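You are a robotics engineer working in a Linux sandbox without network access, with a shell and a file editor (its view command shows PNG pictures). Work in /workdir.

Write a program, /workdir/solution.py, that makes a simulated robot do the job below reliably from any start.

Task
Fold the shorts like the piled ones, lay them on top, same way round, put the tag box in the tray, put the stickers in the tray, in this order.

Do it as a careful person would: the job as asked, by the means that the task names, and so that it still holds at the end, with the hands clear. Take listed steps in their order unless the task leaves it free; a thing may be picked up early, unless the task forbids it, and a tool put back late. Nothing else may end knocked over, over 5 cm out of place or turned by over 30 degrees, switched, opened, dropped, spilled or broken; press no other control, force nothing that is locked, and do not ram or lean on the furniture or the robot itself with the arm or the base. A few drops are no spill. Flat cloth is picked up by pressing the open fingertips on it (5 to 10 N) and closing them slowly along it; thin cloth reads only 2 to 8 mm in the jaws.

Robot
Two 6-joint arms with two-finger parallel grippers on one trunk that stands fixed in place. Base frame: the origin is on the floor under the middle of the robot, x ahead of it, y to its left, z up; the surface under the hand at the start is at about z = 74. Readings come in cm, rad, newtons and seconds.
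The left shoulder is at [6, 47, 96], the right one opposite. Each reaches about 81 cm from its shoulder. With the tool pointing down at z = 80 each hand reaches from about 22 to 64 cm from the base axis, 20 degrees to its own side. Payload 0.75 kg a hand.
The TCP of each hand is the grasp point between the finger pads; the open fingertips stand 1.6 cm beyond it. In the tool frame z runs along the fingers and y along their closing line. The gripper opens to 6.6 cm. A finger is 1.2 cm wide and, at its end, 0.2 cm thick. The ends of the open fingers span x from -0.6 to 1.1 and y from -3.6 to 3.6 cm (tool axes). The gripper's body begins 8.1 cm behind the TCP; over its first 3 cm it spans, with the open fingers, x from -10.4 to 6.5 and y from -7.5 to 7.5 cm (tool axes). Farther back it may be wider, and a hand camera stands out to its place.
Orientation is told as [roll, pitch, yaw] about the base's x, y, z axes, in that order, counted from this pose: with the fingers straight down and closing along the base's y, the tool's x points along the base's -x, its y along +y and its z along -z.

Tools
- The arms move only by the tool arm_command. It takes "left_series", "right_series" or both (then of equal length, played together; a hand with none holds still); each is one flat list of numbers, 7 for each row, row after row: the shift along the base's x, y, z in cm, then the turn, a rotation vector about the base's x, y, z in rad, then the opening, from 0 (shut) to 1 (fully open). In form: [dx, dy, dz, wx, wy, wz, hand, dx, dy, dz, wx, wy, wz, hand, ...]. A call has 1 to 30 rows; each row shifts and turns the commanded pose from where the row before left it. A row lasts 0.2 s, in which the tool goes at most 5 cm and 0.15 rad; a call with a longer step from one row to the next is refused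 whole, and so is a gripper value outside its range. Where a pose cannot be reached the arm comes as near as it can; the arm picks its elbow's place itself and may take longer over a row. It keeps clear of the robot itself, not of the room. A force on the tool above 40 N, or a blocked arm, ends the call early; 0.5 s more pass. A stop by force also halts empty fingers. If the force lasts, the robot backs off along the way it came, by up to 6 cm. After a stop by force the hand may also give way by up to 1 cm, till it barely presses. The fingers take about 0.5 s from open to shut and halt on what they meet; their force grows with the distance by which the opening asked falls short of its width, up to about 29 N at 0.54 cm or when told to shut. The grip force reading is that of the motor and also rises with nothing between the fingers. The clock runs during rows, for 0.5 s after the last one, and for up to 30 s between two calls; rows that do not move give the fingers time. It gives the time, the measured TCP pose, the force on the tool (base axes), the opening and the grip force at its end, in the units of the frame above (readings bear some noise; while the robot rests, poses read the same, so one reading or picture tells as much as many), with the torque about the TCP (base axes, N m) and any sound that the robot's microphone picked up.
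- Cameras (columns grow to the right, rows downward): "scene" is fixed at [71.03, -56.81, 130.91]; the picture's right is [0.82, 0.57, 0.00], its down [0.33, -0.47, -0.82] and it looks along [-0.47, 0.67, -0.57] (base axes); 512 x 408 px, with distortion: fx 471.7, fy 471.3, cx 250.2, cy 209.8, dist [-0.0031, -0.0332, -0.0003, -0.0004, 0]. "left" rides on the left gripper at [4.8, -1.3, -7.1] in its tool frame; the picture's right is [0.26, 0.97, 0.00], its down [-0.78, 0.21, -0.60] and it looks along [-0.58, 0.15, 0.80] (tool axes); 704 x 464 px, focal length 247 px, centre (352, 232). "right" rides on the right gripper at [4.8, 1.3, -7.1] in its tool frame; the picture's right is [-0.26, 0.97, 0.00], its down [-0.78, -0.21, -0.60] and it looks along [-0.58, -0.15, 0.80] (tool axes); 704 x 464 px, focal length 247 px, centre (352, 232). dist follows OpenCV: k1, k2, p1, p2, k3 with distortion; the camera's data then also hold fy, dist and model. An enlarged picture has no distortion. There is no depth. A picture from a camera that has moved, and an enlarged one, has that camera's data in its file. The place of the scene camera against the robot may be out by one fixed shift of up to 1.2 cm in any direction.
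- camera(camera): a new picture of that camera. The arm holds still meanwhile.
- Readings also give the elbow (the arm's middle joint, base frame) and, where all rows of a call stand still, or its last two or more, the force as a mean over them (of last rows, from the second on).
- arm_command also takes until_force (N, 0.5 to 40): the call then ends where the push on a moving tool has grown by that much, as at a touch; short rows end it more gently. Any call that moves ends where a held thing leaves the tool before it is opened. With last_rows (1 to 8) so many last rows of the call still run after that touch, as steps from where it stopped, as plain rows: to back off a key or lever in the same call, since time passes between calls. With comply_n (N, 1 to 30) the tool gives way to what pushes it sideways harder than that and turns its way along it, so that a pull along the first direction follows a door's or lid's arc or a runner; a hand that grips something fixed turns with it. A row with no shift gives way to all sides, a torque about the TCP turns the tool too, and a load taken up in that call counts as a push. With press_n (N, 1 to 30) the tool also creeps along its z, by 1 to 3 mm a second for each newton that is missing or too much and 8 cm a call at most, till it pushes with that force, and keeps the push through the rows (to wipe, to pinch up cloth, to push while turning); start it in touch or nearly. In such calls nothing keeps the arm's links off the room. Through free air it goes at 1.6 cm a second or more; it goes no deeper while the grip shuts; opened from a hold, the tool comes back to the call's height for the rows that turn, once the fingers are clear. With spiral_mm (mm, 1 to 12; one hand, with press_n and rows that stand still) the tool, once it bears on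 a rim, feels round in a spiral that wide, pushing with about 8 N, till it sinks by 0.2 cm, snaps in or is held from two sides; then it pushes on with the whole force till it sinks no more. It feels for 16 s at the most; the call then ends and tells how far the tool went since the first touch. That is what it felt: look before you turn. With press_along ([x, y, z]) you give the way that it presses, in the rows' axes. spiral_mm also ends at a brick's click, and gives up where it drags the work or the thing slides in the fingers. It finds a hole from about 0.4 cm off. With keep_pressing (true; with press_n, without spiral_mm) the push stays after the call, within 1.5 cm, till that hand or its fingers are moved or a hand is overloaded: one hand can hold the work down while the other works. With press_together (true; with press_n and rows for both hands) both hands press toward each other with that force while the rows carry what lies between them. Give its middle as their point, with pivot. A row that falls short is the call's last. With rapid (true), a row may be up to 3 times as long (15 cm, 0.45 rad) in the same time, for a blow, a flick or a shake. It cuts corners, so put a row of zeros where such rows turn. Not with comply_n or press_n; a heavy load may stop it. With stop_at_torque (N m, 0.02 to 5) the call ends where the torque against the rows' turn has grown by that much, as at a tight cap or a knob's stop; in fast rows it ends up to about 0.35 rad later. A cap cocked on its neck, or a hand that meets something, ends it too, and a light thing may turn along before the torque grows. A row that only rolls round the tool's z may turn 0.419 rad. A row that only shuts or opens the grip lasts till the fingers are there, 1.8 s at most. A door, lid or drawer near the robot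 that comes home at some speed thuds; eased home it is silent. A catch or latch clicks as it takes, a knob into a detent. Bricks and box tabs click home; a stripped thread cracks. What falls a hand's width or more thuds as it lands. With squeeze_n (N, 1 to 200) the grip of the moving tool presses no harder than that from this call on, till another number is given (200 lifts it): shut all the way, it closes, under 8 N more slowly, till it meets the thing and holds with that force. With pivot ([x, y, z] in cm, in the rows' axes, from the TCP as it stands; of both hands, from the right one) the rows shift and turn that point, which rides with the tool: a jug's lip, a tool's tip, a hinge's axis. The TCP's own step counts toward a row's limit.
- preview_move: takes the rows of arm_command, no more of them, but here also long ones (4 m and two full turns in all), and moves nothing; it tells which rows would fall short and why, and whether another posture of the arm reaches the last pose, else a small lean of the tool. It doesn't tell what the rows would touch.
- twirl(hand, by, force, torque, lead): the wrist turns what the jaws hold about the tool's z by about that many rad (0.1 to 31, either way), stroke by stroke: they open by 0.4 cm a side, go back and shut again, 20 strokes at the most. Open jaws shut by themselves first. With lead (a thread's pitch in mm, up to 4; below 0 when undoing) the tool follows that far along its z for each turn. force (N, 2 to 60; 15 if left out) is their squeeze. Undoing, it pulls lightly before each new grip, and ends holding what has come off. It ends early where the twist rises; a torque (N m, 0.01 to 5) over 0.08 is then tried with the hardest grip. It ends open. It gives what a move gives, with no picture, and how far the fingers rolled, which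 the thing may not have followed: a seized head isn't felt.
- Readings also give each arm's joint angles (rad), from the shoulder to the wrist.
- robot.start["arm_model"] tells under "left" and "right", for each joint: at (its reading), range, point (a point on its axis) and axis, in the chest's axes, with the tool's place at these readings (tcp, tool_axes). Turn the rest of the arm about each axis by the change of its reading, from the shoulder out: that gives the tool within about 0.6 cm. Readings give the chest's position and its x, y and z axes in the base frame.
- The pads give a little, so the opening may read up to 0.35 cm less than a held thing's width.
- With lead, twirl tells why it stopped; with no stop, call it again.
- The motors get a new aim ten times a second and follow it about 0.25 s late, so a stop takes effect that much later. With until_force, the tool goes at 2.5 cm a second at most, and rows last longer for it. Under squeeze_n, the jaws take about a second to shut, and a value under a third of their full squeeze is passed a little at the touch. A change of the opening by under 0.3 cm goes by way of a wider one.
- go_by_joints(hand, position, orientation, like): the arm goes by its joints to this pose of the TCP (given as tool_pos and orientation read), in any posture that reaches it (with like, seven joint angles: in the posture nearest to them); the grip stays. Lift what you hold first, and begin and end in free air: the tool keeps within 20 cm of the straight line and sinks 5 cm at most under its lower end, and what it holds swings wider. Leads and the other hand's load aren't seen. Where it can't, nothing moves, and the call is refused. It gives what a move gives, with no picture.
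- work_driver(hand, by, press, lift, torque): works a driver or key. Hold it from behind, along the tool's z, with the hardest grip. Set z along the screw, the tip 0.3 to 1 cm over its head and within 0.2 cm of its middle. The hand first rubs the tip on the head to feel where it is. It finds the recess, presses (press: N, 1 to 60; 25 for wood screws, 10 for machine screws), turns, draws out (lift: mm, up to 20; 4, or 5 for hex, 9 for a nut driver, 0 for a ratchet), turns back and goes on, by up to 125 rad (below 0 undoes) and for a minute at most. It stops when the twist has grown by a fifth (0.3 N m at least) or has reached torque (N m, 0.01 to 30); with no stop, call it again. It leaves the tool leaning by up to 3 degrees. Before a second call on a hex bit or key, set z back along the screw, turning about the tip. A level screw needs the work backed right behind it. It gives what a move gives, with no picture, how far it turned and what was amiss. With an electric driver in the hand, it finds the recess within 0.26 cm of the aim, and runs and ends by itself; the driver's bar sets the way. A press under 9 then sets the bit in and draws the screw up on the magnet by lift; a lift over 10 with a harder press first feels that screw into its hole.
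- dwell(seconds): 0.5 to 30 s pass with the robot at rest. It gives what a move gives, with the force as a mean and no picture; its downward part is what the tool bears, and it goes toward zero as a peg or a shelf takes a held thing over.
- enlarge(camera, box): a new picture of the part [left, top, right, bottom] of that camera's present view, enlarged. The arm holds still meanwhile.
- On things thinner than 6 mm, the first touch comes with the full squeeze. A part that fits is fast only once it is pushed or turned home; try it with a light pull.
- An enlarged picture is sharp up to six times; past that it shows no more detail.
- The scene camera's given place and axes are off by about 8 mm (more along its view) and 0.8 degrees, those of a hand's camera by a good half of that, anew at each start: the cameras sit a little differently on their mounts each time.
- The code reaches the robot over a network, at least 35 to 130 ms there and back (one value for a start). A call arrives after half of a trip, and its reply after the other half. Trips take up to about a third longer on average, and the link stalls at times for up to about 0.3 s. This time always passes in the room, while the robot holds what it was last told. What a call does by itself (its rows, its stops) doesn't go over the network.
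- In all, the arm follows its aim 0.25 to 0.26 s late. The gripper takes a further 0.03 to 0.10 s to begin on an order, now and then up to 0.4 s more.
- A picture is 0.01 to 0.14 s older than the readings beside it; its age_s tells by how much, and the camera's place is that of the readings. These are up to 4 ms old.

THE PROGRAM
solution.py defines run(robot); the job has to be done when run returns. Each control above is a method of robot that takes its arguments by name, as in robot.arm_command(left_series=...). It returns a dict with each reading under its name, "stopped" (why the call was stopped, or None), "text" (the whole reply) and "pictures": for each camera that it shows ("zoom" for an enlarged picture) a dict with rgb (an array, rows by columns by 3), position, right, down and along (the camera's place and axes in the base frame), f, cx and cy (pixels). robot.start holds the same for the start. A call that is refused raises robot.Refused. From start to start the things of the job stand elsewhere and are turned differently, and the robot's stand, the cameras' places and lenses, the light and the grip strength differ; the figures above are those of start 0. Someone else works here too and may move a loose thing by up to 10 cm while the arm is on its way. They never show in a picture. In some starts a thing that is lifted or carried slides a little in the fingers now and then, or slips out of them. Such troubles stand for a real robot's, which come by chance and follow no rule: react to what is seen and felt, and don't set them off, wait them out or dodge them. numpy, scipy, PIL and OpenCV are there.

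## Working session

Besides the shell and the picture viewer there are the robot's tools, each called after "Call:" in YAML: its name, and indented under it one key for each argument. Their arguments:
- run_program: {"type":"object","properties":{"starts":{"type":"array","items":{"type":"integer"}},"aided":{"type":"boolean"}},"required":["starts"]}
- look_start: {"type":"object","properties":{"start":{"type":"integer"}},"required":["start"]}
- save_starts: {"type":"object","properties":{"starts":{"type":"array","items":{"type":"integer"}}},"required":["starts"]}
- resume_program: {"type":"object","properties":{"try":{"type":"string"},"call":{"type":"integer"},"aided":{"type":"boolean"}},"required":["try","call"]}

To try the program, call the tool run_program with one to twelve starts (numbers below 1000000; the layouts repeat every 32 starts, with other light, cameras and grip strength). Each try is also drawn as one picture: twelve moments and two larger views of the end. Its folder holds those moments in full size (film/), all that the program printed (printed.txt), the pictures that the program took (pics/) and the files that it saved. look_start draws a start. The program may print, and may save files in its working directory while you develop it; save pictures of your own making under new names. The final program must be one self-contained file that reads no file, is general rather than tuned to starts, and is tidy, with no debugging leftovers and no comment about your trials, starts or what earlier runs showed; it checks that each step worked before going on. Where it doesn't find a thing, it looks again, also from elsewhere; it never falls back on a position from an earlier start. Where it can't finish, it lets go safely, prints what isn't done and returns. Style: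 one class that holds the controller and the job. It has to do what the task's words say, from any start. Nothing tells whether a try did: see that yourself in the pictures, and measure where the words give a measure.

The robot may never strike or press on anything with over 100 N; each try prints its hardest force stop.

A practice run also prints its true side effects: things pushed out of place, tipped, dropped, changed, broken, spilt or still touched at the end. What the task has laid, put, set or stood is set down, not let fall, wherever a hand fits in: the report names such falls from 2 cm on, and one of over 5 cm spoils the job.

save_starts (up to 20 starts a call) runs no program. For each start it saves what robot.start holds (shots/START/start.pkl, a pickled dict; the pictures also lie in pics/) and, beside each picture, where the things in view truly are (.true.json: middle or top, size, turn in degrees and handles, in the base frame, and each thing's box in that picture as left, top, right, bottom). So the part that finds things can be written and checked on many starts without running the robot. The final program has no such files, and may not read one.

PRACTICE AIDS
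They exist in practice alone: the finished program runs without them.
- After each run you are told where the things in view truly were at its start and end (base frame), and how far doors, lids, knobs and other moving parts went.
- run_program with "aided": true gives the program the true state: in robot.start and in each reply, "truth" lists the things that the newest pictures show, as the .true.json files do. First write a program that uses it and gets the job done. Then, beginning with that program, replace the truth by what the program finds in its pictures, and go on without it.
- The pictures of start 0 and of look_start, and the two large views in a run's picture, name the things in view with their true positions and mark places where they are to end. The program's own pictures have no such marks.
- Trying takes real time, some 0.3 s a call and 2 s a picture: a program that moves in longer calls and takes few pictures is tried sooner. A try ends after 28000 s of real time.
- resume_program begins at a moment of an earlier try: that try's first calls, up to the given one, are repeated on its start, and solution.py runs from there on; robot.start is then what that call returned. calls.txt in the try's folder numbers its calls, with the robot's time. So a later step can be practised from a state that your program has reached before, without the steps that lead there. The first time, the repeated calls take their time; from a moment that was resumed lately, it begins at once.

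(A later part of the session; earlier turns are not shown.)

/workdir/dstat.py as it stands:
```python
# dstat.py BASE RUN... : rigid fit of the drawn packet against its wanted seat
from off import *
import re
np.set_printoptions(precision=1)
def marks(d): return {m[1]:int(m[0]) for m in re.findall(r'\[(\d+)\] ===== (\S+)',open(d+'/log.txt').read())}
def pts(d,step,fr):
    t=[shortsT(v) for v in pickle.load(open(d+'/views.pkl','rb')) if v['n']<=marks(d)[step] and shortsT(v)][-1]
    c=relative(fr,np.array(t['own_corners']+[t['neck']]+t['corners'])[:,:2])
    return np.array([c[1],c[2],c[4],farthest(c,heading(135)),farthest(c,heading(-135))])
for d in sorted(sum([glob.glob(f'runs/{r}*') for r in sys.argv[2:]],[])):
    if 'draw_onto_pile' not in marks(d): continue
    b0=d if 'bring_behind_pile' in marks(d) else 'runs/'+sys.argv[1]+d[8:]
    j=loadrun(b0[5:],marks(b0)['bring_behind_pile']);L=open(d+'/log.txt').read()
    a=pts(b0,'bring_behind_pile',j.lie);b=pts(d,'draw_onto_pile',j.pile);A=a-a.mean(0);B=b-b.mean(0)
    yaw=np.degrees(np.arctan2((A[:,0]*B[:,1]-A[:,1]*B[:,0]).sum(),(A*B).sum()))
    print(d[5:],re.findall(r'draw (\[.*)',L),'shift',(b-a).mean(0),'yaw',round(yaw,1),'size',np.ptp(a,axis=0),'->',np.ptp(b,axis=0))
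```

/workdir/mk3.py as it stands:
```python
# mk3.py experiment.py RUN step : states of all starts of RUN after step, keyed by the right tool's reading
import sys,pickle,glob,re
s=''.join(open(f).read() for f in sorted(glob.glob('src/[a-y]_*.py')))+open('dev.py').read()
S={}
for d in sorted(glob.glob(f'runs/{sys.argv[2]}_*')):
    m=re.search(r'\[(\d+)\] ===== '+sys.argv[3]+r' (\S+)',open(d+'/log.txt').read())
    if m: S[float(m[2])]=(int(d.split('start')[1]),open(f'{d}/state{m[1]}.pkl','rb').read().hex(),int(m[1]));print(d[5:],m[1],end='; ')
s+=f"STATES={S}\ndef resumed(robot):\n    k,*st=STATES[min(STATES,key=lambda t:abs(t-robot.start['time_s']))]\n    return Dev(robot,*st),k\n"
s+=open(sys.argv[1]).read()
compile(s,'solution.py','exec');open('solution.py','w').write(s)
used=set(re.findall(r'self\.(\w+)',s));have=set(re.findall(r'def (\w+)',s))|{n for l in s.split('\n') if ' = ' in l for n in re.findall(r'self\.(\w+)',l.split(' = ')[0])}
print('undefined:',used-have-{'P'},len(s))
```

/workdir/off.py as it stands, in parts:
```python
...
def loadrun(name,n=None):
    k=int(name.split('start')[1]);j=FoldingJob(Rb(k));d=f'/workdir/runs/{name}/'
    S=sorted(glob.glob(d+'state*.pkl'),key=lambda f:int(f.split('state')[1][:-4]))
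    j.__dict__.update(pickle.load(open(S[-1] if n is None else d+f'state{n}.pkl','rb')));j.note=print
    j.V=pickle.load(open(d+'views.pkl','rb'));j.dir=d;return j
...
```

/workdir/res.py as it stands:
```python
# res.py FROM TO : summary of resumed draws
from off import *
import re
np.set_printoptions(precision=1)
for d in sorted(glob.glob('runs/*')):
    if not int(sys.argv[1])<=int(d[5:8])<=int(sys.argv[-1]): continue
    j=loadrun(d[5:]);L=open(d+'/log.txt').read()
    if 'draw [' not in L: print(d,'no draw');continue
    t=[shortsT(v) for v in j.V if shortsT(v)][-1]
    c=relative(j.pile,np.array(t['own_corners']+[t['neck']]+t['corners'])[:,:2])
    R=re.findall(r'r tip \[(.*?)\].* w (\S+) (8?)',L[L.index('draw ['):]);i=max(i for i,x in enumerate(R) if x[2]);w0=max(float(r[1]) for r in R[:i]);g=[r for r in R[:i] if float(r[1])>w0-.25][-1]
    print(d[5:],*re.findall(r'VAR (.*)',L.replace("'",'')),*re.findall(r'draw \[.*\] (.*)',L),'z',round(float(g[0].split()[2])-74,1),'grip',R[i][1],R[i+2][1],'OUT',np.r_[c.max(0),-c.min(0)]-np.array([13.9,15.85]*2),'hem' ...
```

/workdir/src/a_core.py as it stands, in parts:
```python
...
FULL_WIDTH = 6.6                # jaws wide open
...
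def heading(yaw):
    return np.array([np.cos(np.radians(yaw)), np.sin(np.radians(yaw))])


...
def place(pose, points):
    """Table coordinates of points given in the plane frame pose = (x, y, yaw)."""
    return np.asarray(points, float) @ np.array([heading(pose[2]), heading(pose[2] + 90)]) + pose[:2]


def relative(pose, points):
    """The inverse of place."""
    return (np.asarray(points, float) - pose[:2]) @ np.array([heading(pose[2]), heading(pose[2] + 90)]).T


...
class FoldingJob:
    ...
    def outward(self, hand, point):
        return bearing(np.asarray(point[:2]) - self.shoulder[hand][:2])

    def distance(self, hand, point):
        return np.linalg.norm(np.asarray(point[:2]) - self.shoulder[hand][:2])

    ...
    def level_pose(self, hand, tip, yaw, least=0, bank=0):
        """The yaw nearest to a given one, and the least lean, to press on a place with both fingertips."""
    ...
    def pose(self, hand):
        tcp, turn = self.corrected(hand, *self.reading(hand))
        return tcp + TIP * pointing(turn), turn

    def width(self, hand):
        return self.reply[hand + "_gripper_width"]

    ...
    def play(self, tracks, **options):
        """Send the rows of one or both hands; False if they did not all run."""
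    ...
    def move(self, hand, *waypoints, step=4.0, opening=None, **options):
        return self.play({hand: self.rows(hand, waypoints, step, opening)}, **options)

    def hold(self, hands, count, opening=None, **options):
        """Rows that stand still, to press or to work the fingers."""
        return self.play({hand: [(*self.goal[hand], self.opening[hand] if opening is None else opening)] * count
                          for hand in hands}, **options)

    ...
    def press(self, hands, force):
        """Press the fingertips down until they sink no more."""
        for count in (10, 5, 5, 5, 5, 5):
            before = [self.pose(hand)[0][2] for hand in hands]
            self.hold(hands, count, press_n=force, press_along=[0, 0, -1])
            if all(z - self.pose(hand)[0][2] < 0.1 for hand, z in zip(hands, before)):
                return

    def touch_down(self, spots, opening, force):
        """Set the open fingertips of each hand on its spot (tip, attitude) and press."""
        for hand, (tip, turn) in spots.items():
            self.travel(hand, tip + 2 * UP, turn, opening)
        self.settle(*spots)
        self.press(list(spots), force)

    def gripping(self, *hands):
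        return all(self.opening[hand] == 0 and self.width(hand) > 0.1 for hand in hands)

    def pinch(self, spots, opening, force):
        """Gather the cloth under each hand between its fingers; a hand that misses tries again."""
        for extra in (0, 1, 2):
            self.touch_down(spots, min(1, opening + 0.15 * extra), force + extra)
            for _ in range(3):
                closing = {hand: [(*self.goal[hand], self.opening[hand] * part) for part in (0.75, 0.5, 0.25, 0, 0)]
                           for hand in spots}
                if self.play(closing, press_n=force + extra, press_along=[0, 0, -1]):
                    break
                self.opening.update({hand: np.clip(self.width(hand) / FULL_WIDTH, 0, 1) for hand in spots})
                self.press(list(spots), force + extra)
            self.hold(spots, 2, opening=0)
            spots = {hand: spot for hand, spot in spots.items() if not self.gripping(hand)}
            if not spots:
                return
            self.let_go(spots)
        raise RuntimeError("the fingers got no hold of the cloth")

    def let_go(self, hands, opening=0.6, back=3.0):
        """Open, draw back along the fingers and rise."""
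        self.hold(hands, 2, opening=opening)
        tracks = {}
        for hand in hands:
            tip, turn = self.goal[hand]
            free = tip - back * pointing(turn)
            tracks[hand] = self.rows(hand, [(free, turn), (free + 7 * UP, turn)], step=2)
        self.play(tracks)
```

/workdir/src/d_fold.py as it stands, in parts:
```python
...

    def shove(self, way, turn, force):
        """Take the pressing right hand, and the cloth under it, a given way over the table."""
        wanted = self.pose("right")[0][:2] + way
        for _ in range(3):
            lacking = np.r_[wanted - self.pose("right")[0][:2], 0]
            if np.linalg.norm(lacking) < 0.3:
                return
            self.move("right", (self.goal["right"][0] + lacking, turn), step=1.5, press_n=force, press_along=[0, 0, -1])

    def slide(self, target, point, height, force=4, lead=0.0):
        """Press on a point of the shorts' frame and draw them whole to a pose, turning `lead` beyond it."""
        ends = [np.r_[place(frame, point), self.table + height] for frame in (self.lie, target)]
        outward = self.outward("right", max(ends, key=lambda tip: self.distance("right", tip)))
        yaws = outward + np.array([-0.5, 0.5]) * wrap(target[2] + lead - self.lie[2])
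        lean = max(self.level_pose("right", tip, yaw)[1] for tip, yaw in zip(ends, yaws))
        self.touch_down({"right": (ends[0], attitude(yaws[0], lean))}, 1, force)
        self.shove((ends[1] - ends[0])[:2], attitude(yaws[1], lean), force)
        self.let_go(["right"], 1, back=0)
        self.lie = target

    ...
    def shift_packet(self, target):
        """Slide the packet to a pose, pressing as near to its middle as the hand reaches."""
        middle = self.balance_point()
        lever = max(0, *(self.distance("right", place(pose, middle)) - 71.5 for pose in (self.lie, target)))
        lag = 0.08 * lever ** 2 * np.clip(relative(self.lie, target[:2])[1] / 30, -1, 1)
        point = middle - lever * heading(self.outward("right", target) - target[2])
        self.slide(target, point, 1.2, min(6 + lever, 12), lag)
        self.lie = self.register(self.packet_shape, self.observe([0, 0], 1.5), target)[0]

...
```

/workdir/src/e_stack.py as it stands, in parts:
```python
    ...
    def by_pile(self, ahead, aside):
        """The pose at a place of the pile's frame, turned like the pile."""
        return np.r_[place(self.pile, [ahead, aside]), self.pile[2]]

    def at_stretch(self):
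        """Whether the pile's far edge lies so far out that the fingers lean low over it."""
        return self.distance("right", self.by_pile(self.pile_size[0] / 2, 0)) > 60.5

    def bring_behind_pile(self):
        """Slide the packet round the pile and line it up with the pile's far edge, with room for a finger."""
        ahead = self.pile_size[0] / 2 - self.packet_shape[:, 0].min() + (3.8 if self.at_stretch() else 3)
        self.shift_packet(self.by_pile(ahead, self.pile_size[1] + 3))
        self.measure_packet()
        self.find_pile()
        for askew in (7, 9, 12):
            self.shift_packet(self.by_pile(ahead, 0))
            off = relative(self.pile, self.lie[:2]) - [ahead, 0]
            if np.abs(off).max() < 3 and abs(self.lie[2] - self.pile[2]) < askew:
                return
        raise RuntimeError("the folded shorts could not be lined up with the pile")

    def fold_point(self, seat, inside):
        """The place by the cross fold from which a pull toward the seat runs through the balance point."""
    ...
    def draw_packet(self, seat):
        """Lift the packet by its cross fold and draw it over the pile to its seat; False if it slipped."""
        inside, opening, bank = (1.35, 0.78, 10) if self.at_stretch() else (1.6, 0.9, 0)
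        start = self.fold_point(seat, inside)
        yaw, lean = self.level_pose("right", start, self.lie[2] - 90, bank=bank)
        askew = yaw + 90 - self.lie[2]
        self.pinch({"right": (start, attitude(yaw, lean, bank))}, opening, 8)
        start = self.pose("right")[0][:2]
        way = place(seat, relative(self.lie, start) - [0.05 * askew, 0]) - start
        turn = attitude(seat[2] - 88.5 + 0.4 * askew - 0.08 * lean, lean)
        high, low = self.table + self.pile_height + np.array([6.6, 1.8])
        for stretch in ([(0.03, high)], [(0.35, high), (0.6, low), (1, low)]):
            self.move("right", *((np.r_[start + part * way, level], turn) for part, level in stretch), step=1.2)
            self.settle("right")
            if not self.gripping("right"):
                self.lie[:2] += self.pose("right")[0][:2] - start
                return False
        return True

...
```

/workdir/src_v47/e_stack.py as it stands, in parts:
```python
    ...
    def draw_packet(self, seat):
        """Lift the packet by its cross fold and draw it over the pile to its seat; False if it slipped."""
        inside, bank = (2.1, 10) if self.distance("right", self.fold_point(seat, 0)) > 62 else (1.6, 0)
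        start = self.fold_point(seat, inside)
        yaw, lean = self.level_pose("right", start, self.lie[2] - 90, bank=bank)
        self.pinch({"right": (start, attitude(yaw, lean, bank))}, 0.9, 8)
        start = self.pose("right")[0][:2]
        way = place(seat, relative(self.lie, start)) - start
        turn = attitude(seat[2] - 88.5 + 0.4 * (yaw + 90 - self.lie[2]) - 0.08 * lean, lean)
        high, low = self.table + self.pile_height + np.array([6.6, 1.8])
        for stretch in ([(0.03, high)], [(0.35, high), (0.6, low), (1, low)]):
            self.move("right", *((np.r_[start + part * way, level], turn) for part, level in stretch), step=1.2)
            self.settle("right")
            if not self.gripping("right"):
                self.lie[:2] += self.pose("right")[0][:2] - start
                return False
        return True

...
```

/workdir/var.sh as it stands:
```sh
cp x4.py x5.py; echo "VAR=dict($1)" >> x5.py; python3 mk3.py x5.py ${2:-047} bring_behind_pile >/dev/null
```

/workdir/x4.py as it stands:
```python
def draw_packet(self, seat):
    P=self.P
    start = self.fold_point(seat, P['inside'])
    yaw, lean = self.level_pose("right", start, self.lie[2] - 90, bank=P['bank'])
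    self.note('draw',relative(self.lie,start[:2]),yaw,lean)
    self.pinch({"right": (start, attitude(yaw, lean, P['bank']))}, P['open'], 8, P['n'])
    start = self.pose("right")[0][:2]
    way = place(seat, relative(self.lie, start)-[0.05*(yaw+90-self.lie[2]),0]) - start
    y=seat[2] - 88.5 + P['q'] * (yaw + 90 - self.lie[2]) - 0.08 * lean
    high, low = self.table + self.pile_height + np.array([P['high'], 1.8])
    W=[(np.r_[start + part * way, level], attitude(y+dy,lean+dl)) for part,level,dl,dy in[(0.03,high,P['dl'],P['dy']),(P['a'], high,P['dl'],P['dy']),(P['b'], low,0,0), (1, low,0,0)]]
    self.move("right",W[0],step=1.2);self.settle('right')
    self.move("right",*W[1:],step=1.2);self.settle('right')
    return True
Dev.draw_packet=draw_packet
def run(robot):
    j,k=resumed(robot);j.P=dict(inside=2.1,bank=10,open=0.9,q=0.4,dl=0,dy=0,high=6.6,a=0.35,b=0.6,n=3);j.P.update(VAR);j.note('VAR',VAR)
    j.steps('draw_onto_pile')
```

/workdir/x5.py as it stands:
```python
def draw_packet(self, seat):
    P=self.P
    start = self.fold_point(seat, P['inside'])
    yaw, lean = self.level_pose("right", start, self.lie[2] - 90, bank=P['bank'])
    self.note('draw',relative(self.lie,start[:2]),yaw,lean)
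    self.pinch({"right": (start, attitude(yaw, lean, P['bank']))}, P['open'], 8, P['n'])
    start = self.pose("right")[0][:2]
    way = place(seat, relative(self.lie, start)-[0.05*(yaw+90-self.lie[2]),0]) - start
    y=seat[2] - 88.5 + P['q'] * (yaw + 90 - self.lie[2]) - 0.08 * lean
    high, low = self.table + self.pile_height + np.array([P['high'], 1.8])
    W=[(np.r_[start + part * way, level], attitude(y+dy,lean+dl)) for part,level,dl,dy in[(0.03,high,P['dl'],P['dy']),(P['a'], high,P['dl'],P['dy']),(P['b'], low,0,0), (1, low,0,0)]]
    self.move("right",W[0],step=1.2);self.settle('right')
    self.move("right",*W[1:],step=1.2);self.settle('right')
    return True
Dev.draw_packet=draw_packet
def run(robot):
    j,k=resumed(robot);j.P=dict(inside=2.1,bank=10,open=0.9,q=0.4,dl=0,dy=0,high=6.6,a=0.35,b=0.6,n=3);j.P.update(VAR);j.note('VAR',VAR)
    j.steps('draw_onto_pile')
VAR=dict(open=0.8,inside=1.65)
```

View /workdir/view/t.png

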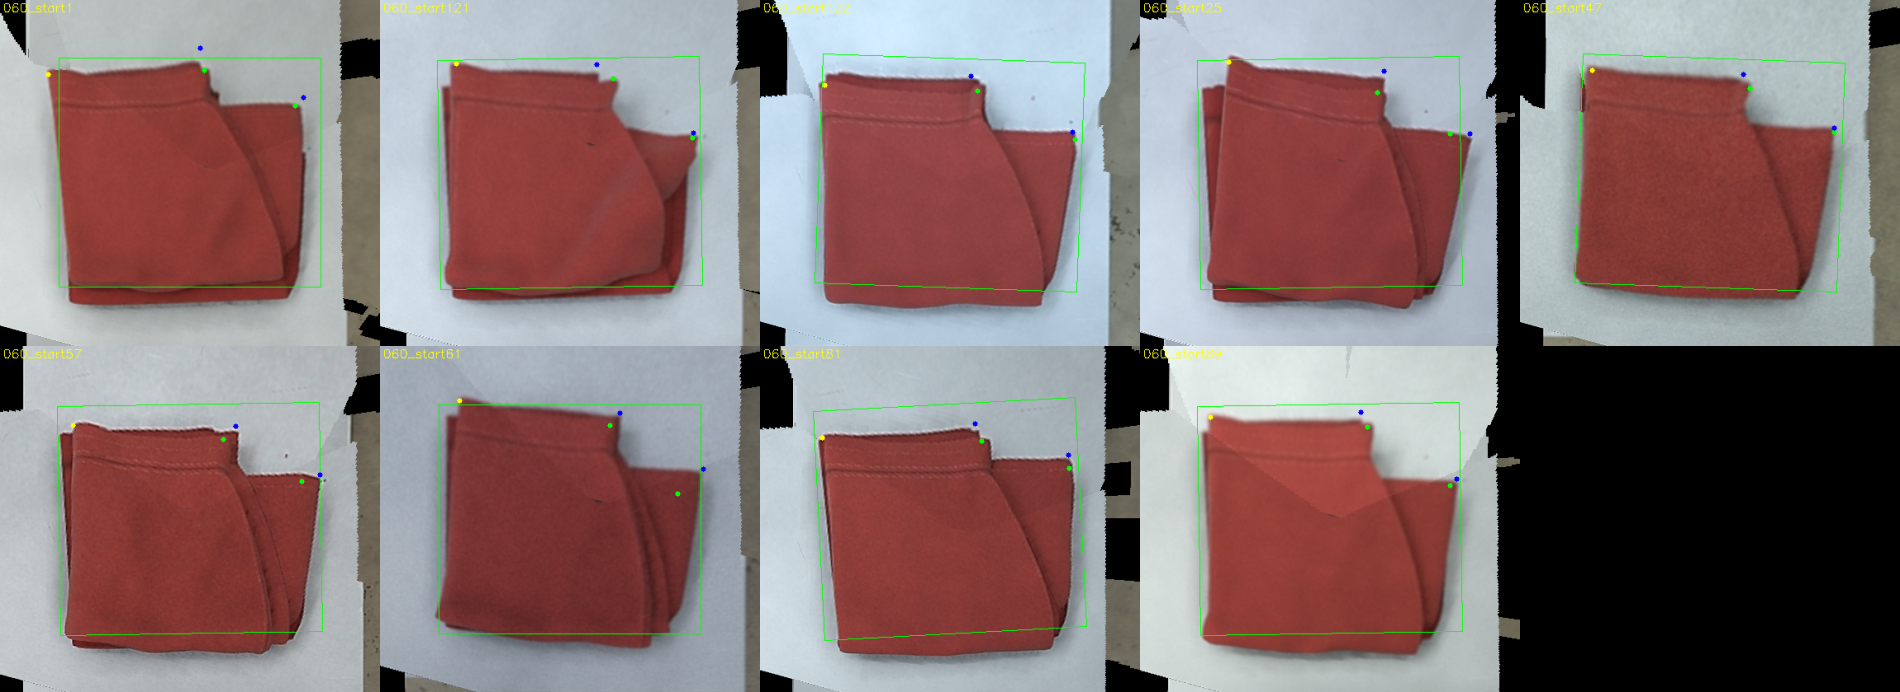

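```bash
cd /workdir && for k in 33 65 97 1; do echo == $k; awk '/===== square_packet/{f=1} /===== bring/{f=0} f' runs/060_start$k/log.txt | grep -v " \. r" | cut -c1-150 | grep -v "^ "; done;  awk '/pile again/{f=1} f' runs/060_start33/log.txt | cut -c1-120 | head -42
```

```text
== 33
[220] ===== square_packet 342.1
[234] T [[84.7, -62.5, 74.1], [88.7, -62.7, 74.2], [97.6, -49.4, 74.5], [97.0, -47.7, 76.3]] [95.8, -29.7, 74.4] 77.9
[240] shift [ 83.  -45.9  -1.1] got [-0.6 -0.2  0.3]
[248] packet [ 82.5 -46.1   0.3] [28.8 31.9]
[256] pile again [ 51.3 -78.   -1.2]
[269] T [[92.6, -89.4, 74.1], [96.2, -87.9, 74.2], [97.9, -72.3, 74.4], [97.1, -71.1, 76.2]] [88.4, -55.3, 74.4] 77.9
[275] shift [ 82.4 -78.6  -1.2] got [ 0.4  3.2 28. ]
[288] T [[92.1, -89.5, 74.1], [95.9, -88.7, 74.2], [99.9, -73.8, 74.0], [99.8, -72.5, 76.1]] [94.7, -55.2, 74.4] 78.1
[294] shift [ 82.4 -78.6  -1.2] got [ 2.7  4.6 16.8]
[307] T [[92.2, -89.6, 74.1], [96.0, -88.7, 74.2], [99.9, -73.8, 74.1], [99.6, -72.5, 76.1]] [94.0, -55.3, 74.4] 78.1
[313] shift [ 82.4 -78.6  -1.2] got [ 2.4  4.4 18.2]
[313] Traceback (most recent call last):
RuntimeError: the folded shorts could not be lined up with the pile

[313] ===== fail 466.3
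== 65
[199] ===== square_packet 306.0
[213] T [[84.6, -61.0, 74.4], [89.5, -61.9, 74.2], [97.5, -49.4, 74.6], [96.9, -47.6, 76.3]] [96.1, -29.6, 74.4] 77.7
[219] shift [ 83.  -45.6  -0.8] got [-0.5 -0.1  0.9]
[227] packet [ 82.5 -45.8   0.4] [28.8 31.2]
[235] pile again [ 51.5 -77.7  -0.8]
[248] T [[89.7, -90.1, 74.4], [94.7, -89.8, 74.2], [99.0, -76.2, 74.4], [98.1, -74.7, 76.4]] [93.4, -57.3, 74.4] 77.7
[254] shift [ 82.6 -78.2  -0.8] got [ 0.6  2.5 15.8]
[267] T [[89.8, -90.6, 74.5], [94.8, -90.4, 74.2], [99.5, -76.9, 74.3], [98.6, -75.3, 76.4]] [94.9, -57.8, 74.4] 77.8
[273] shift [ 82.6 -78.2  -0.8] got [ 1.3  2.5 13.1]
[286] T [[89.0, -90.5, 74.5], [93.9, -90.8, 74.2], [99.7, -77.7, 74.3], [99.0, -76.1, 76.4]] [96.9, -58.3, 74.4] 77.9
[292] shift [ 82.6 -78.2  -0.8] got [1.8 3.  7.9]
[292] Traceback (most recent call last):
RuntimeError: the folded shorts could not be lined up with the pile

[292] ===== fail 430.8
== 97
[233] ===== square_packet 363.8
[247] T [[84.5, -61.2, 74.1], [89.4, -63.2, 74.3], [98.9, -48.7, 74.6], [97.0, -49.0, 76.8]] [96.3, -30.1, 75.6] 77.8
[253] shift [ 82.8 -45.9  -1. ] got [-0.8 -0.8  1.7]
[261] packet [ 81.9 -46.9   1.4] [30.1 31.8]
[269] pile again [ 51.2 -77.8  -0.9]
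[281] T [[90.4, -87.2, 74.1], [95.6, -87.5, 74.3], [99.1, -70.5, 74.6], [98.3, -71.6, 76.7]] [91.2, -53.9, 75.3] 78.0
[287] shift [ 82.2 -78.3  -0.9] got [ 0.7  3.9 22.6]
[300] T [[89.2, -87.1, 74.1], [94.3, -88.2, 74.4], [99.9, -71.8, 74.2], [99.5, -72.9, 76.5]] [95.7, -54.4, 75.4] 78.0
[306] shift [ 82.2 -78.3  -0.9] got [ 1.7  5.2 12. ]
[319] T [[90.8, -88.3, 74.1], [96.1, -88.8, 74.3], [99.9, -72.1, 74.2], [99.5, -73.1, 76.5]] [93.3, -55.1, 75.4] 78.0
[325] shift [ 82.2 -78.3  -0.9] got [ 1.6  3.2 19.6]
[325] Traceback (most recent call last):
RuntimeError: the folded shorts could not be lined up with the pile

[325] ===== fail 491.5
== 1
[167] ===== square_packet 271.7
[181] T [[86.7, -62.0, 74.2], [88.7, -62.9, 74.3], [96.4, -50.2, 74.5], [95.6, -49.0, 76.4]] [95.2, -30.7, 74.9] 77.6
[187] shift [ 82.6 -45.8  -0.8] got [-0.7 -0.5  1.2]
[195] packet [ 81.9 -46.4   0.3] [27.8 31.2]
[203] pile again [ 51.3 -78.   -0.8]
[215] T [[88.0, -93.5, 74.2], [90.1, -94.3, 74.3], [97.2, -81.3, 74.5], [96.3, -80.1, 76.4]] [94.9, -61.8, 74.9] 77.6
[221] shift [ 82.1 -78.5  -0.8] got [0.  0.5 4.3]
[256] pile again [ 51.3 -78.   -1.2]
[257]   . r tip [ 72.3 -40.3  75.8] goal [ 72.4 -41.2  77.2] F [-8.2, -2.0, 9.5] w 6.58  
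[258]   . r tip [ 72.3 -40.4  75.8] goal [ 72.4 -41.2  77.2] F [5.5, 2.0, 1.1] w 6.58  
[259]   . r tip [ 72.1 -41.2  76. ] goal [ 72.4 -41.2  77.2] F [10.1, 3.2, -3.9] w 6.6  
[260]   . r tip [ 72.  -41.4  76.3] goal [ 72.4 -41.2  77.2] F [6.6, 1.4, -5.1] w 6.58  
[261]   . r tip [ 73.2 -41.4  75.7] goal [ 72.4 -41.2  75.7] F [-6.5, 0.0, 11.3] w 6.58 12 
[262]   . r tip [ 73.3 -41.4  75.7] goal [ 72.4 -41.2  75.7] F [-7.0, -0.9, 13.3] w 6.58 12 
[263]   . r tip [ 74.6 -71.7  75.4] goal [ 72.4 -73.4  75.4] F [-6.7, 5.5, 13.5] w 6.6 12 
[264]   . r tip [ 74.2 -72.3  75.4] goal [ 71.2 -75.3  75.4] F [11.9, 0.8, 10.9] w 6.6 12 
[265]   . r tip [ 73.7 -73.3  75.4] goal [ 70.4 -76.6  75.4] F [11.8, 2.2, 11.2] w 6.6 12 
[266]   . r tip [ 73.6 -73.3  75.4] goal [ 70.4 -76.6  75.4] F [12.2, 2.0, 12.5] w 6.6  
[267]   . r tip [ 70.4 -76.7  77.7] goal [ 70.4 -76.6  82.4] F [13.7, -6.6, -5.8] w 6.58  
[268]   . r tip [ 68.5 -64.6  98.6] goal [ 68.  -64.1 103.4] F [3.9, -1.4, -2.7] w 0.0  
[269] T [[92.6, -89.4, 74.1], [96.2, -87.9, 74.2], [97.9, -72.3, 74.4], [97.1, -71.1, 76.2]] [88.4, -55.3, 74.4] 77.9
[270]   . r tip [ 68.5 -64.6  99.5] goal [ 68.  -64.1 103.4] F [-4.4, 1.8, -4.1] w 6.6  
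[272]   . r tip [ 57.1 -70.5 106.6] goal [ 56.2 -70.1 110.8] F [9.0, -4.8, 1.7] w 0.0  
[274]   . r tip [ 57.1 -70.5 107.1] goal [ 56.2 -70.1 110.8] F [11.7, -6.6, 5.8] w 6.6  
[275] shift [ 82.4 -78.6  -1.2] got [ 0.4  3.2 28. ]
[276]   . r tip [ 72.1 -75.8  75.6] goal [ 71.6 -75.5  77.2] F [-10.8, 4.8, 13.5] w 6.6  
[277]   . r tip [ 71.6 -75.6  75.6] goal [ 71.6 -75.5  77.2] F [8.9, -5.2, 0.8] w 6.6  
[278]   . r tip [ 71.2 -75.4  75.7] goal [ 71.6 -75.5  77.2] F [10.6, -6.1, -4.0] w 6.6  
[279]   . r tip [ 71.2 -75.3  76. ] goal [ 71.6 -75.5  77.2] F [8.7, -5.3, -6.7] w 6.6  
[280]   . r tip [ 72.1 -75.6  75.6] goal [ 71.6 -75.5  75.6] F [-10.7, 5.7, 14.7] w 6.6 12 
[281]   . r tip [ 72.1 -75.7  75.6] goal [ 71.6 -75.5  75.6] F [-11.1, 5.9, 14.8] w 6.6 12 
[282]   . r tip [ 71.8 -77.   75.8] goal [ 72.4 -73.4  75.8] F [-10.1, -2.8, 16.5] w 6.58 12 
[283]   . r tip [ 73.  -74.   75.8] goal [ 73.6 -70.   75.8] F [-7.2, -3.8, 12.6] w 6.58 12 
[284]   . r tip [ 73.1 -73.9  75.8] goal [ 73.5 -69.6  75.8] F [4.9, -7.6, 13.7] w 6.58 12 
[285]   . r tip [ 73.1 -73.9  75.9] goal [ 73.5 -69.6  75.8] F [6.1, -7.5, 11.9] w 6.58  
[286]   . r tip [ 73.2 -69.9  78.3] goal [ 73.5 -69.6  82.8] F [9.9, -2.9, -5.5] w 6.6  
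[287]   . r tip [ 68.7 -64.   98.9] goal [ 68.  -64.1 103.4] F [3.6, -0.7, -2.9] w 0.0  
[288] T [[92.1, -89.5, 74.1], [95.9, -88.7, 74.2], [99.9, -73.8, 74.0], [99.8, -72.5, 76.1]] [94.7, -55.2, 74.4] 78.1
[289]   . r tip [ 68.7 -64.   99.1] goal [ 68.  -64.1 103.4] F [13.1, -3.4, 0.7] w 6.6  
[291]   . r tip [ 56.9 -70.5 107.3] goal [ 56.2 -70.1 110.8] F [7.1, -2.7, -1.2] w 0.0  
[293]   . r tip [ 56.8 -70.6 107.4] goal [ 56.2 -70.1 110.8] F [2.3, -1.0, -2.0] w 6.6  
[294] shift [ 82.4 -78.6  -1.2] got [ 2.7  4.6 16.8]
[295]   . r tip [ 73.5 -71.8  75.7] goal [ 73.4 -71.8  77.2] F [-8.3, 3.8, 8.0] w 6.6  
[296]   . r tip [ 73.5 -71.8  75.6] goal [ 73.4 -71.8  77.2] F [9.1, -4.5, -0.1] w 6.6  
[297]   . r tip [ 73.1 -71.7  75.8] goal [ 73.4 -71.8  77.2] F [11.4, -5.9, -5.8] w 6.6  
[298]   . r tip [ 72.9 -71.6  76.1] goal [ 73.4 -71.8  77.2] F [5.4, -2.3, -5.9] w 6.6  
[299]   . r tip [ 73.7 -71.9  75.6] goal [ 73.4 -71.8  75.6] F [-10.5, 5.1, 13.8] w 6.6 12 
[300]   . r tip [ 73.9 -72.   75.6] goal [ 73.4 -71.8  75.6] F [-12.1, 6.2, 16.7] w 6.6 12 
[301]   . r tip [ 72.5 -74.5  75.8] goal [ 71.8 -73.1  75.8] F [9.5, -3.7, 7.8] w 6.6 12 
```

```bash
cd /workdir && cat > sl.py <<'E'
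exec(open('dstat.py').read().split('for d in sorted')[0])
A_=lambda s:np.array(s.split(),float)
for d in sorted(sum([glob.glob(f'runs/{r}*') for r in sys.argv[1:]],[])):
    L=open(d+'/log.txt').read()
    if 'pile again' not in L: continue
    j=loadrun(d[5:]);L=L[L.index('pile again'):];m=re.search(r'\[(\d+)\] shift \[(.*?)\] got \[(.*?)\]',L);n=int(m[1]);L=L[:m.start()]
    R=[(A_(m[0]),A_(m[1]),float(m[2])) for m in re.findall(r'r tip \[(.*?)\] goal \[(.*?)\].* w \S+ ([\d.]+)',L)]
    if R[0][2]<6.5: continue
    k=[i for i in range(1,len(R)) if abs(R[i][1][1]-R[0][1][1])>5][0];e=R[k][1]
    lean=j.level_pose('right',np.r_[e[:2],75.2],j.outward('right',e))[1]
    P=[(v['n'],max([q for q in v['truth'] if q['name'].startswith('folded')],key=lambda q:q['centre'][2])) for v in j.V if any(q['name'].startswith('folded') and q['centre'][2]>76 for q in v['truth'])]
    p0=P[0][1];p1=[p for k_,p in P if k_<=n][-1]
    print(d[5:].ljust(13),int(d[14:])%32,'F',round(R[0][2],1),'lean',lean,'press',(R[k-1][0]-R[k-1][1])[:2],'pass1',((R[k][0]-R[k-1][0])-(R[k][1]-R[k-1][1]))[:2],'end',((R[-1][0]-R[k-1][0])-(R[k][1]-R[k-1][1]))[:2],'got',A_(m[3]),'pile',np.subtract(p1['centre'],p0['centre'])[:2])
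E
python3 sl.py 046 047 060
```

```text
046_start1    1 F 11.7 lean 43 press [ 0.8 -0.1] pass1 [1.  2.1] end [0.1 0. ] got [-0.6 -0.6  1.8] pile [-0.1  0.1]
046_start122  26 F 12.0 lean 41 press [ 0.7 -0.1] pass1 [1.5 1.7] end [ 0.  -0.2] got [-0.7 -0.5  1.6] pile [-0.1  0.1]
046_start17   17 F 8.0 lean 40 press [ 0.4 -0.1] pass1 [0.9 1.7] end [0.1 0. ] got [-0.5 -0.8  2.6] pile [0.  0.1]
046_start25   25 F 9.4 lean 43 press [ 0.7 -0.2] pass1 [0.9 1.9] end [ 0.1 -0.1] got [-0.5 -0.5  2.5] pile [-0.1  0. ]
046_start26   26 F 8.8 lean 41 press [ 0.7 -0.2] pass1 [1.1 1.7] end [ 0.  -0.2] got [-0.5 -0.7  2.1] pile [-0.1  0.2]
046_start33   1 F 12.0 lean 44 press [1.  0.1] pass1 [1.2 2. ] end [-0.1 -0.1] got [-0.7 -0.1  1. ] pile [-0.1  0. ]
046_start49   17 F 11.7 lean 40 press [ 0.9 -0.1] pass1 [1.2 2. ] end [ 0.  -0.1] got [-0.4 -0.5  2.2] pile [-0.1  0.1]
046_start57   25 F 12.0 lean 43 press [ 1.  -0.2] pass1 [1.3 2.1] end [ 0.3 -0.1] got [-0.2 -0.   0.7] pile [-0.1  0. ]
046_start58   26 F 8.8 lean 41 press [ 0.7 -0.2] pass1 [1.1 1.7] end [0. 0.] got [-0.7 -0.6  1.8] pile [-0.1  0.1]
046_start65   1 F 11.6 lean 43 press [ 1.1 -0.1] pass1 [1.1 2.3] end [ 0.1 -0.2] got [-0.6 -0.5  1. ] pile [-0.1  0.1]
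046_start81   17 F 8.1 lean 40 press [ 0.6 -0.1] pass1 [1.  1.7] end [0.1 0. ] got [-0.6 -0.6  2.8] pile [-0.1  0.1]
046_start89   25 F 9.4 lean 43 press [ 0.7 -0.1] pass1 [0.9 2. ] end [0. 0.] got [-0.4 -0.7  3. ] pile [-0.1  0. ]
047_start1    1 F 12.0 lean 43 press [ 0.8 -0.4] pass1 [1.2 1.9] end [0.2 0.1] got [-0.9 -0.1  3.2] pile [-0.1  0.1]
047_start113  17 F 10.8 lean 42 press [0.8 0. ] pass1 [1.2 1.8] end [0.1 0. ] got [-0.5 -0.7  2.2] pile [-0.1  0.1]
047_start121  25 F 12.0 lean 42 press [ 1.1 -0.2] pass1 [1.1 2. ] end [-0.1 -0.1] got [-0.7 -0.8  0.9] pile [0. 0.]
047_start14   14 F 9.1 lean 43 press [ 0.6 -0.2] pass1 [1.1 1.5] end [0.  0.1] got [-0.7 -0.4  2.4] pile [0. 0.]
047_start17   17 F 11.7 lean 40 press [ 0.5 -0.1] pass1 [1.3 2.1] end [ 0.1 -0.1] got [-0.7 -0.4  2. ] pile [-0.1  0.1]
047_start25   25 F 12.0 lean 43 press [ 1.2 -0.6] pass1 [1.2 2.1] end [0.2 0.1] got [-0.4 -0.3  0.9] pile [-0.1  0. ]
047_start49   17 F 11.5 lean 40 press [0.9 0. ] pass1 [1.2 1.9] end [-0.  -0.1] got [-0.4 -0.5  1.2] pile [-0.1  0.1]
047_start57   25 F 12.0 lean 43 press [0.8 0.2] pass1 [1.2 2.1] end [ 0. -0.] got [-1.  -0.7 -0.5] pile [0. 0.]
047_start58   26 F 12.0 lean 41 press [ 0.9 -0.1] pass1 [1.6 1.9] end [-0.1 -0.2] got [-0.6 -0.2  2.8] pile [-0.1  0.1]
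047_start65   1 F 12.0 lean 43 press [1. 0.] pass1 [1.3 2. ] end [ 0.1 -0.1] got [-0.5 -0.2  1.3] pile [-0.1  0.1]
047_start90   26 F 12.0 lean 41 press [ 0.8 -0.3] pass1 [1.5 1.9] end [ 0.  -0.1] got [-0.8 -0.6  0.6] pile [-0.1  0.1]
047_start97   1 F 12.0 lean 43 press [ 1.  -0.2] pass1 [1.4 2. ] end [0.4 0.1] got [-0.3  0.5  3.7] pile [-0.1  0.1]
060_start1    1 F 12.0 lean 43 press [ 1.1 -0.3] pass1 [1.2 1.9] end [0.3 0. ] got [0.  0.5 4.3] pile [-0.1  0.1]
060_start121  25 F 12.0 lean 43 press [ 1.  -0.1] pass1 [1.3 2.2] end [ 0.1 -0.1] got [-0.6 -0.7  0.5] pile [-0.1  0. ]
060_start122  26 F 12.0 lean 41 press [0.9 0.1] pass1 [1.5 1.8] end [-0.  -0.2] got [-0.9 -0.5  0.7] pile [0.  0.1]
060_start25   25 F 12.0 lean 42 press [ 0.9 -0.1] pass1 [1.2 2.5] end [ 0.1 -0.2] got [-0.6 -0.4  0.5] pile [-0.1  0. ]
060_start33   1 F 12.0 lean 43 press [ 0.9 -0.2] pass1 [1.3 1.9] end [0.4 0.3] got [ 0.4  3.2 28. ] pile [-0.3 -0.1]
060_start47   15 F 10.7 lean 41 press [ 1.2 -0.1] pass1 [1.3 2.2] end [-0.1 -0.4] got [-0.2  0.   2.3] pile [-0.1  0.1]
060_start57   25 F 12.0 lean 43 press [ 0.8 -0.1] pass1 [1.2 1.8] end [0.2 0.1] got [-0.  -0.4  0.8] pile [0. 0.]
060_start61   29 F 10.8 lean 42 press [0.9 0.2] pass1 [1.1 2.4] end [0.2 0.1] got [-0.3  0.1  2.5] pile [0. 0.]
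060_start65   1 F 12.0 lean 42 press [ 0.9 -0.3] pass1 [1.1 1.8] end [ 0.1 -0.2] got [ 0.6  2.5 15.8] pile [-0.1  0.1]
060_start81   17 F 12.0 lean 40 press [0.7 0. ] pass1 [1.3 2.2] end [ 0.1 -0.1] got [-0.8 -0.6  1.1] pile [0.  0.1]
060_start89   25 F 12.0 lean 43 press [1.  0.1] pass1 [1.2 2.1] end [0.3 0.1] got [-0.1 -0.4  1.4] pile [0. 0.]
060_start97   1 F 12.0 lean 43 press [ 1.  -0.4] pass1 [1.3 2.1] end [0.3 0. ] got [ 0.7  3.9 22.6] pile [-0.1  0.1]
```

```bash
cd /workdir && python3 - <<'E'
s=open('src/e_stack.py').read()
a='''(3.8 if self.at_stretch() else 3)
        self.shift_packet(self.by_pile(ahead, self.pile_size[1] + 3))'''
assert a in s
s=s.replace(a,'''(3.4 if self.at_stretch() else 3)
        self.shift_packet(self.by_pile(ahead - 0.4, self.pile_size[1] + 3))''')
a="relative(self.lie, start) - [0.05 * askew, 0])"
assert a in s
s=s.replace(a,"relative(self.lie, start))")
s=s.replace("        askew = yaw + 90 - self.lie[2]\n","").replace("0.4 * askew - 0.08","0.4 * (yaw + 90 - self.lie[2]) - 0.08")
open('src/e_stack.py','w').write(s)
s=open('src/d_fold.py').read()
old=s[s.index("    def shove(self"):s.index("    def slide(self")]
new='''    def shove(self, way, turn, force):
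        """Take the pressing right hand, and the cloth under it, a given way over the table.

        On a long way the soft arm stretches under its own push, so the hand aims that much nearer.
        """
        wanted = self.pose("right")[0][:2] + way
        for _ in range(3):
            lacking = wanted - self.pose("right")[0][:2]
            if np.linalg.norm(lacking) < 0.3:
                return
            stretch = 0.16 * max(force - 4, 0) if np.linalg.norm(lacking) > 15 else 0
            tip = self.goal["right"][0] + np.r_[lacking - stretch * heading(self.outward("right", wanted)), 0]
            self.move("right", (tip, turn), step=1.5, press_n=force, press_along=[0, 0, -1])

'''
s=s.replace(old,new)
a='''        lever = max(0, *(self.distance("right", place(pose, middle)) - 71.5 for pose in (self.lie, target)))
'''
assert a in s
s=s.replace(a,'''        reach = 71.5 - np.clip(0.2 * (abs(target[2] - self.lie[2]) - 4), 0, 2)
        lever = max(0, *(self.distance("right", place(pose, middle)) - reach for pose in (self.lie, target)))
''')
open('src/d_fold.py','w').write(s)
E
sed -n 14,62p src/e_stack.py; grep -B3 -A8 "STOP" runs/060_start121/log.txt | cut -c1-130 | head -30; grep -c spread runs/060_start121/log.txt; grep "packet \|spread" runs/060_start121/log.txt runs/047_start121/log.txt runs/047_start25/log.txt | cut -c1-110
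```

```text
        return np.r_[place(self.pile, [ahead, aside]), self.pile[2]]

    def at_stretch(self):
        """Whether the pile's far edge lies so far out that the fingers lean low over it."""
        return self.distance("right", self.by_pile(self.pile_size[0] / 2, 0)) > 60.5

    def bring_behind_pile(self):
        """Slide the packet round the pile and line it up with the pile's far edge, with room for a finger."""
        ahead = self.pile_size[0] / 2 - self.packet_shape[:, 0].min() + (3.4 if self.at_stretch() else 3)
        self.shift_packet(self.by_pile(ahead - 0.4, self.pile_size[1] + 3))
        self.measure_packet()
        self.find_pile()
        for askew in (7, 9, 12):
            self.shift_packet(self.by_pile(ahead, 0))
            off = relative(self.pile, self.lie[:2]) - [ahead, 0]
            if np.abs(off).max() < 3 and abs(self.lie[2] - self.pile[2]) < askew:
                return
        raise RuntimeError("the folded shorts could not be lined up with the pile")

    def fold_point(self, seat, inside):
        """The place by the cross fold from which a pull toward the seat runs through the balance point."""
        middle = self.balance_point()
        fold = self.packet_shape[np.abs(self.packet_shape[:, 1] - middle[1]) < 2, 0].min()
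        point = np.array([fold + inside, middle[1]])
        for _ in range(3):
            way = point - relative(seat, place(self.lie, point))
            point[1] = middle[1] + (point[0] - middle[0]) * way[1] / way[0]
        on_pile = relative(self.pile, place(self.lie, point))[0] < self.pile_size[0] / 2
        return np.r_[place(self.lie, point), self.table + 1.2 + on_pile * self.pile_height]

    def draw_packet(self, seat):
        """Lift the packet by its cross fold and draw it over the pile to its seat; False if it slipped."""
        inside, opening, bank = (1.35, 0.78, 10) if self.at_stretch() else (1.6, 0.9, 0)
        start = self.fold_point(seat, inside)
        yaw, lean = self.level_pose("right", start, self.lie[2] - 90, bank=bank)
        self.pinch({"right": (start, attitude(yaw, lean, bank))}, opening, 8)
        start = self.pose("right")[0][:2]
        way = place(seat, relative(self.lie, start)) - start
        turn = attitude(seat[2] - 88.5 + 0.4 * (yaw + 90 - self.lie[2]) - 0.08 * lean, lean)
        high, low = self.table + self.pile_height + np.array([6.6, 1.8])
        for stretch in ([(0.03, high)], [(0.35, high), (0.6, low), (1, low)]):
            self.move("right", *((np.r_[start + part * way, level], turn) for part, level in stretch), step=1.2)
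            self.settle("right")
            if not self.gripping("right"):
                self.lie[:2] += self.pose("right")[0][:2] - start
                return False
        return True

    def lay_on_pile(self):
[327]   . r tip [ 68.9 -75.2  75.3] goal [ 68.4 -75.1  75.3] F [-5.2, 2.5, 9.4] w 5.07 8 
[328]   . r tip [ 68.9 -75.2  75.2] goal [ 68.4 -75.1  75.2] F [-12.2, 3.9, 11.1] w 5.13 8 
[329]   . r tip [ 69.  -75.2  75.3] goal [ 69.  -75.2  75.3] F [7.7, -2.3, 0.2] w 4.17 8 stopped in row 1 (right hand): the force 
[329] STOP stopped in row 1 (right hand): the force on the tool passed its limit at 40 N (the readings are from after the stop); t
[330]   . r tip [ 69.5 -75.2  75.2] goal [ 69.  -75.2  75.2] F [-4.4, 2.6, 10.0] w 4.12 8  stops so far: 1, the hardest at 40 N
[331]   . r tip [ 70.1 -75.1  75.3] goal [ 69.  -75.2  75.3] F [5.4, -1.0, 10.3] w 0.87 8  stops so far: 1, the hardest at 40 N
[332]   . r tip [ 70.1 -75.1  75.3] goal [ 69.  -75.2  75.3] F [-8.4, 2.2, 11.8] w 0.88   stops so far: 1, the hardest at 40 N
[333]   . r tip [ 69.3 -74.9  81.3] goal [ 69.2 -75.   83.9] F [-10.3, 2.9, 0.2] w 0.79   stops so far: 1, the hardest at 40 N
[334]   . r tip [ 69.1 -74.8  81.4] goal [ 69.2 -75.   83.9] F [14.7, -3.3, -6.6] w 0.79   stops so far: 1, the hardest at 40 N
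[335]   . r tip [ 69.2 -75.   82.7] goal [ 69.2 -75.   83.9] F [17.3, -3.9, -5.3] w 0.79   stops so far: 1, the hardest at 40 N
[336]   . r tip [ 69.2 -75.   83.7] goal [ 69.2 -75.   83.9] F [17.2, -3.9, -5.9] w 0.79   stops so far: 1, the hardest at 40 N
[337]   . r tip [ 39.9 -74.4  81.3] goal [ 39.7 -74.3  79.1] F [7.9, -2.7, -5.5] w 0.8   stops so far: 1, the hardest at 40 N
2
runs/060_start121/log.txt:[213] packet [ 41.2 -14.   -4.9] [26.5 30.2]
runs/060_start121/log.txt:[241] packet [ 40.8 -14.7  -2. ] [26.8 31. ]
runs/060_start121/log.txt:[241] spread 2.02
runs/060_start121/log.txt:[266] packet [ 40.9 -14.8   0.6] [27.2 31.9]
runs/060_start121/log.txt:[266] spread 1.18
runs/060_start121/log.txt:[266] ===== square_packet 394.2
runs/060_start121/log.txt:[294] packet [ 80.  -44.1   1.7] [27.5 31.6]
runs/047_start121/log.txt:[182] packet [ 42.3 -13.3  -3. ] [27.7 30.4]
runs/047_start121/log.txt:[210] packet [ 42.2 -14.   -2.8] [28.3 31.9]
runs/047_start121/log.txt:[210] spread 1.94
runs/047_start121/log.txt:[210] ===== square_packet 312.6
runs/047_start121/log.txt:[238] packet [ 79.7 -44.1   1.1] [28.4 31.5]
runs/047_start25/log.txt:[171] packet [ 41.7 -14.1  -3. ] [27.4 30.5]
runs/047_start25/log.txt:[198] packet [ 41.8 -14.3  -1.4] [27.5 31.7]
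runs/047_start25/log.txt:[198] spread 1.68
runs/047_start25/log.txt:[198] ===== square_packet 309.4
runs/047_start25/log.txt:[226] packet [ 79.6 -44.    2.3] [27.3 31.2]
```

```bash
cd /workdir && python3 - <<'E'
s=open('src/a_core.py').read()
old=s[s.index("    def pinch(self"):s.index("    def let_go")]
new='''    def gather(self, hands, force):
        """Shut the pressing fingers slowly; after a stop, go on at the same place."""
        places = {hand: self.goal[hand] for hand in hands}
        for _ in range(3):
            closing = {hand: [(*self.goal[hand], self.opening[hand] * part) for part in (0.75, 0.5, 0.25, 0, 0)]
                       for hand in hands}
            if self.play(closing, press_n=force, press_along=[0, 0, -1]):
                break
            for hand, (tip, turn) in places.items():
                self.goal[hand] = np.r_[tip[:2], self.goal[hand][0][2]], turn
                self.opening[hand] = np.clip(self.width(hand) / FULL_WIDTH, 0, 1)
            self.press(hands, force)
        self.hold(hands, 2, opening=0)

    def pinch(self, spots, opening, force):
        """Gather the cloth under each hand between its fingers; a hand that misses tries again."""
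        for extra in (0, 1, 2):
            self.touch_down(spots, min(1, opening + 0.15 * extra), force + extra)
            self.gather(list(spots), force + extra)
            spots = {hand: spot for hand, spot in spots.items() if not self.gripping(hand)}
            if not spots:
                return
            self.let_go(spots)
        raise RuntimeError("the fingers got no hold of the cloth")

'''
s=s.replace(old,new);open('src/a_core.py','w').write(s)
s=open('x4.py').read()
s=s.replace("P['open'], 8, P['n'])","P['open'], 8)").replace(",n=3)",",side=0)").replace("-[0.05*(yaw+90-self.lie[2]),0]","")
s=s.replace("start = self.fold_point(seat, P['inside'])","start = self.fold_point(seat, P['inside'])+[0,P['side'],0]")
open('x4.py','w').write(s)
E
sh var.sh "q=1,side=-1.4,open=0.8,inside=1.65"
```

```text
(no output)
```

Call:
resume_program:
  try: "047_start121"
  call: 265
  aided: true

```text
start 121: the program ran to its end; ended at 431 s after 28 calls; force stops 0; side effects: none; picture: runs/061_start121/film.png
truly, at the start (base frame, cm): red shorts middle [53.8, -28.0, 74.3], its own corners (two of the hem, then the upper outer ends) [[30.0, 3.7, 74.6], [30.0, -59.7, 74.6], [78.0, -47.8, 74.7], [77.9, -8.5, 75.1]], the middle of its top edge [78.0, -28.0, 74.2], 100% lying open; tag box middle [38.6, 24.1, 75.4], turned 49.0 degrees; order tray top [53.0, 16.0, 74.4], turned -90.0 degrees; stickers middle [38.6, 11.6, 75.3], turned -79.0 degrees; tray middle [53.0, 16.0, 76.0], turned -90.0 degrees
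truly, at the end (base frame, cm): red shorts middle [49.3, -75.0, 78.1], its own corners (two of the hem, then the upper outer ends) [[54.9, -90.2, 78.0], [57.6, -91.7, 77.3], [65.9, -79.2, 76.9], [63.1, -80.5, 79.2]], the middle of its top edge [64.0, -61.6, 79.1], 31% lying open; tag box middle [38.6, 24.1, 75.4], turned 49.0 degrees; order tray top [53.0, 16.0, 74.4], turned -90.0 degrees; stickers middle [38.6, 11.6, 75.3], turned -79.0 degrees; folded red shorts middle [49.4, -76.9, 76.4], turned -87.0 degrees; folded red shorts middle [48.8, -78.1, 74.8], turned -90.0 degrees
```

```bash
cd /workdir && sh var.sh "q=1,side=-1.4"
```

```text
(no output)
```

Call:
resume_program:
  try: "047_start121"
  call: 265
  aided: true

```text
start 121: the program ran to its end; ended at 441 s after 31 calls; force stops 0; side effects: none; picture: runs/062_start121/film.png
truly, at the start (base frame, cm): red shorts middle [53.8, -28.0, 74.3], its own corners (two of the hem, then the upper outer ends) [[30.0, 3.7, 74.6], [30.0, -59.7, 74.6], [78.0, -47.8, 74.7], [77.9, -8.5, 75.1]], the middle of its top edge [78.0, -28.0, 74.2], 100% lying open; tag box middle [38.6, 24.1, 75.4], turned 49.0 degrees; order tray top [53.0, 16.0, 74.4], turned -90.0 degrees; stickers middle [38.6, 11.6, 75.3], turned -79.0 degrees; tray middle [53.0, 16.0, 76.0], turned -90.0 degrees
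truly, at the end (base frame, cm): red shorts middle [50.3, -76.3, 78.1], its own corners (two of the hem, then the upper outer ends) [[54.4, -91.5, 77.5], [56.0, -94.1, 77.0], [65.9, -82.4, 75.0], [61.9, -84.5, 79.1]], the middle of its top edge [66.5, -66.7, 79.0], 31% lying open; tag box middle [38.6, 24.1, 75.4], turned 49.0 degrees; order tray top [53.0, 16.0, 74.4], turned -90.0 degrees; stickers middle [38.6, 11.6, 75.3], turned -79.0 degrees; folded red shorts middle [49.4, -76.9, 76.4], turned -87.0 degrees; folded red shorts middle [48.9, -78.1, 74.8], turned -90.0 degrees
```

Call:
resume_program:
  try: "047_start25"
  call: 252
  aided: true

```text
start 25: the program ran to its end; ended at 437 s after 29 calls; force stops 0; side effects: none; picture: runs/063_start25/film.png
truly, at the start (base frame, cm): red shorts middle [53.8, -28.0, 74.3], its own corners (two of the hem, then the upper outer ends) [[30.0, 3.7, 74.6], [30.0, -59.7, 74.6], [78.0, -47.8, 74.7], [77.9, -8.5, 75.1]], the middle of its top edge [78.0, -28.0, 74.2], 100% lying open; tag box middle [38.6, 24.1, 75.4], turned 49.0 degrees; order tray top [53.0, 16.0, 74.4], turned -90.0 degrees; stickers middle [38.6, 11.6, 75.3], turned -79.0 degrees; tray middle [53.0, 16.0, 76.0], turned -90.0 degrees
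truly, at the end (base frame, cm): red shorts middle [49.1, -75.0, 78.1], its own corners (two of the hem, then the upper outer ends) [[56.9, -91.5, 77.5], [57.5, -92.4, 77.8], [64.8, -80.4, 77.3], [62.6, -80.2, 79.1]], the middle of its top edge [63.5, -61.2, 78.7], 31% lying open; tag box middle [38.6, 24.1, 75.4], turned 49.0 degrees; order tray top [53.0, 16.0, 74.4], turned -90.0 degrees; stickers middle [38.6, 11.6, 75.3], turned -79.0 degrees; folded red shorts middle [49.3, -76.8, 76.4], turned -86.0 degrees; folded red shorts middle [48.8, -78.0, 74.8], turned -89.0 degrees
```

```bash
cd /workdir && python3 res.py 61 63
```

```text
061_start121 {q: 1, side: -1.4, open: 0.8, inside: 1.65} -68.11 34 z 1.6 grip 0.87 0.69 OUT [ 2.2 -0.6 -0.9 -0.6] hem [  5.1 -13.7] [  7.8 -15.2] h 3.7 0.31 
062_start121 {q: 1, side: -1.4} -68.06 39 z 2.0 grip 0.59 0.49 OUT [ 3.1 -2.   0.2  1.8] hem [  4.6 -15. ] [  6.3 -17.6] h 3.7 0.31 
063_start25 {q: 1, side: -1.4} -67.81 38 z 1.7 grip 0.86 0.81 OUT [ 1.2 -0.6 -1.8  0.1] hem [  7.1 -15.1] [  7.7 -16. ] h 3.0 0.31 
```

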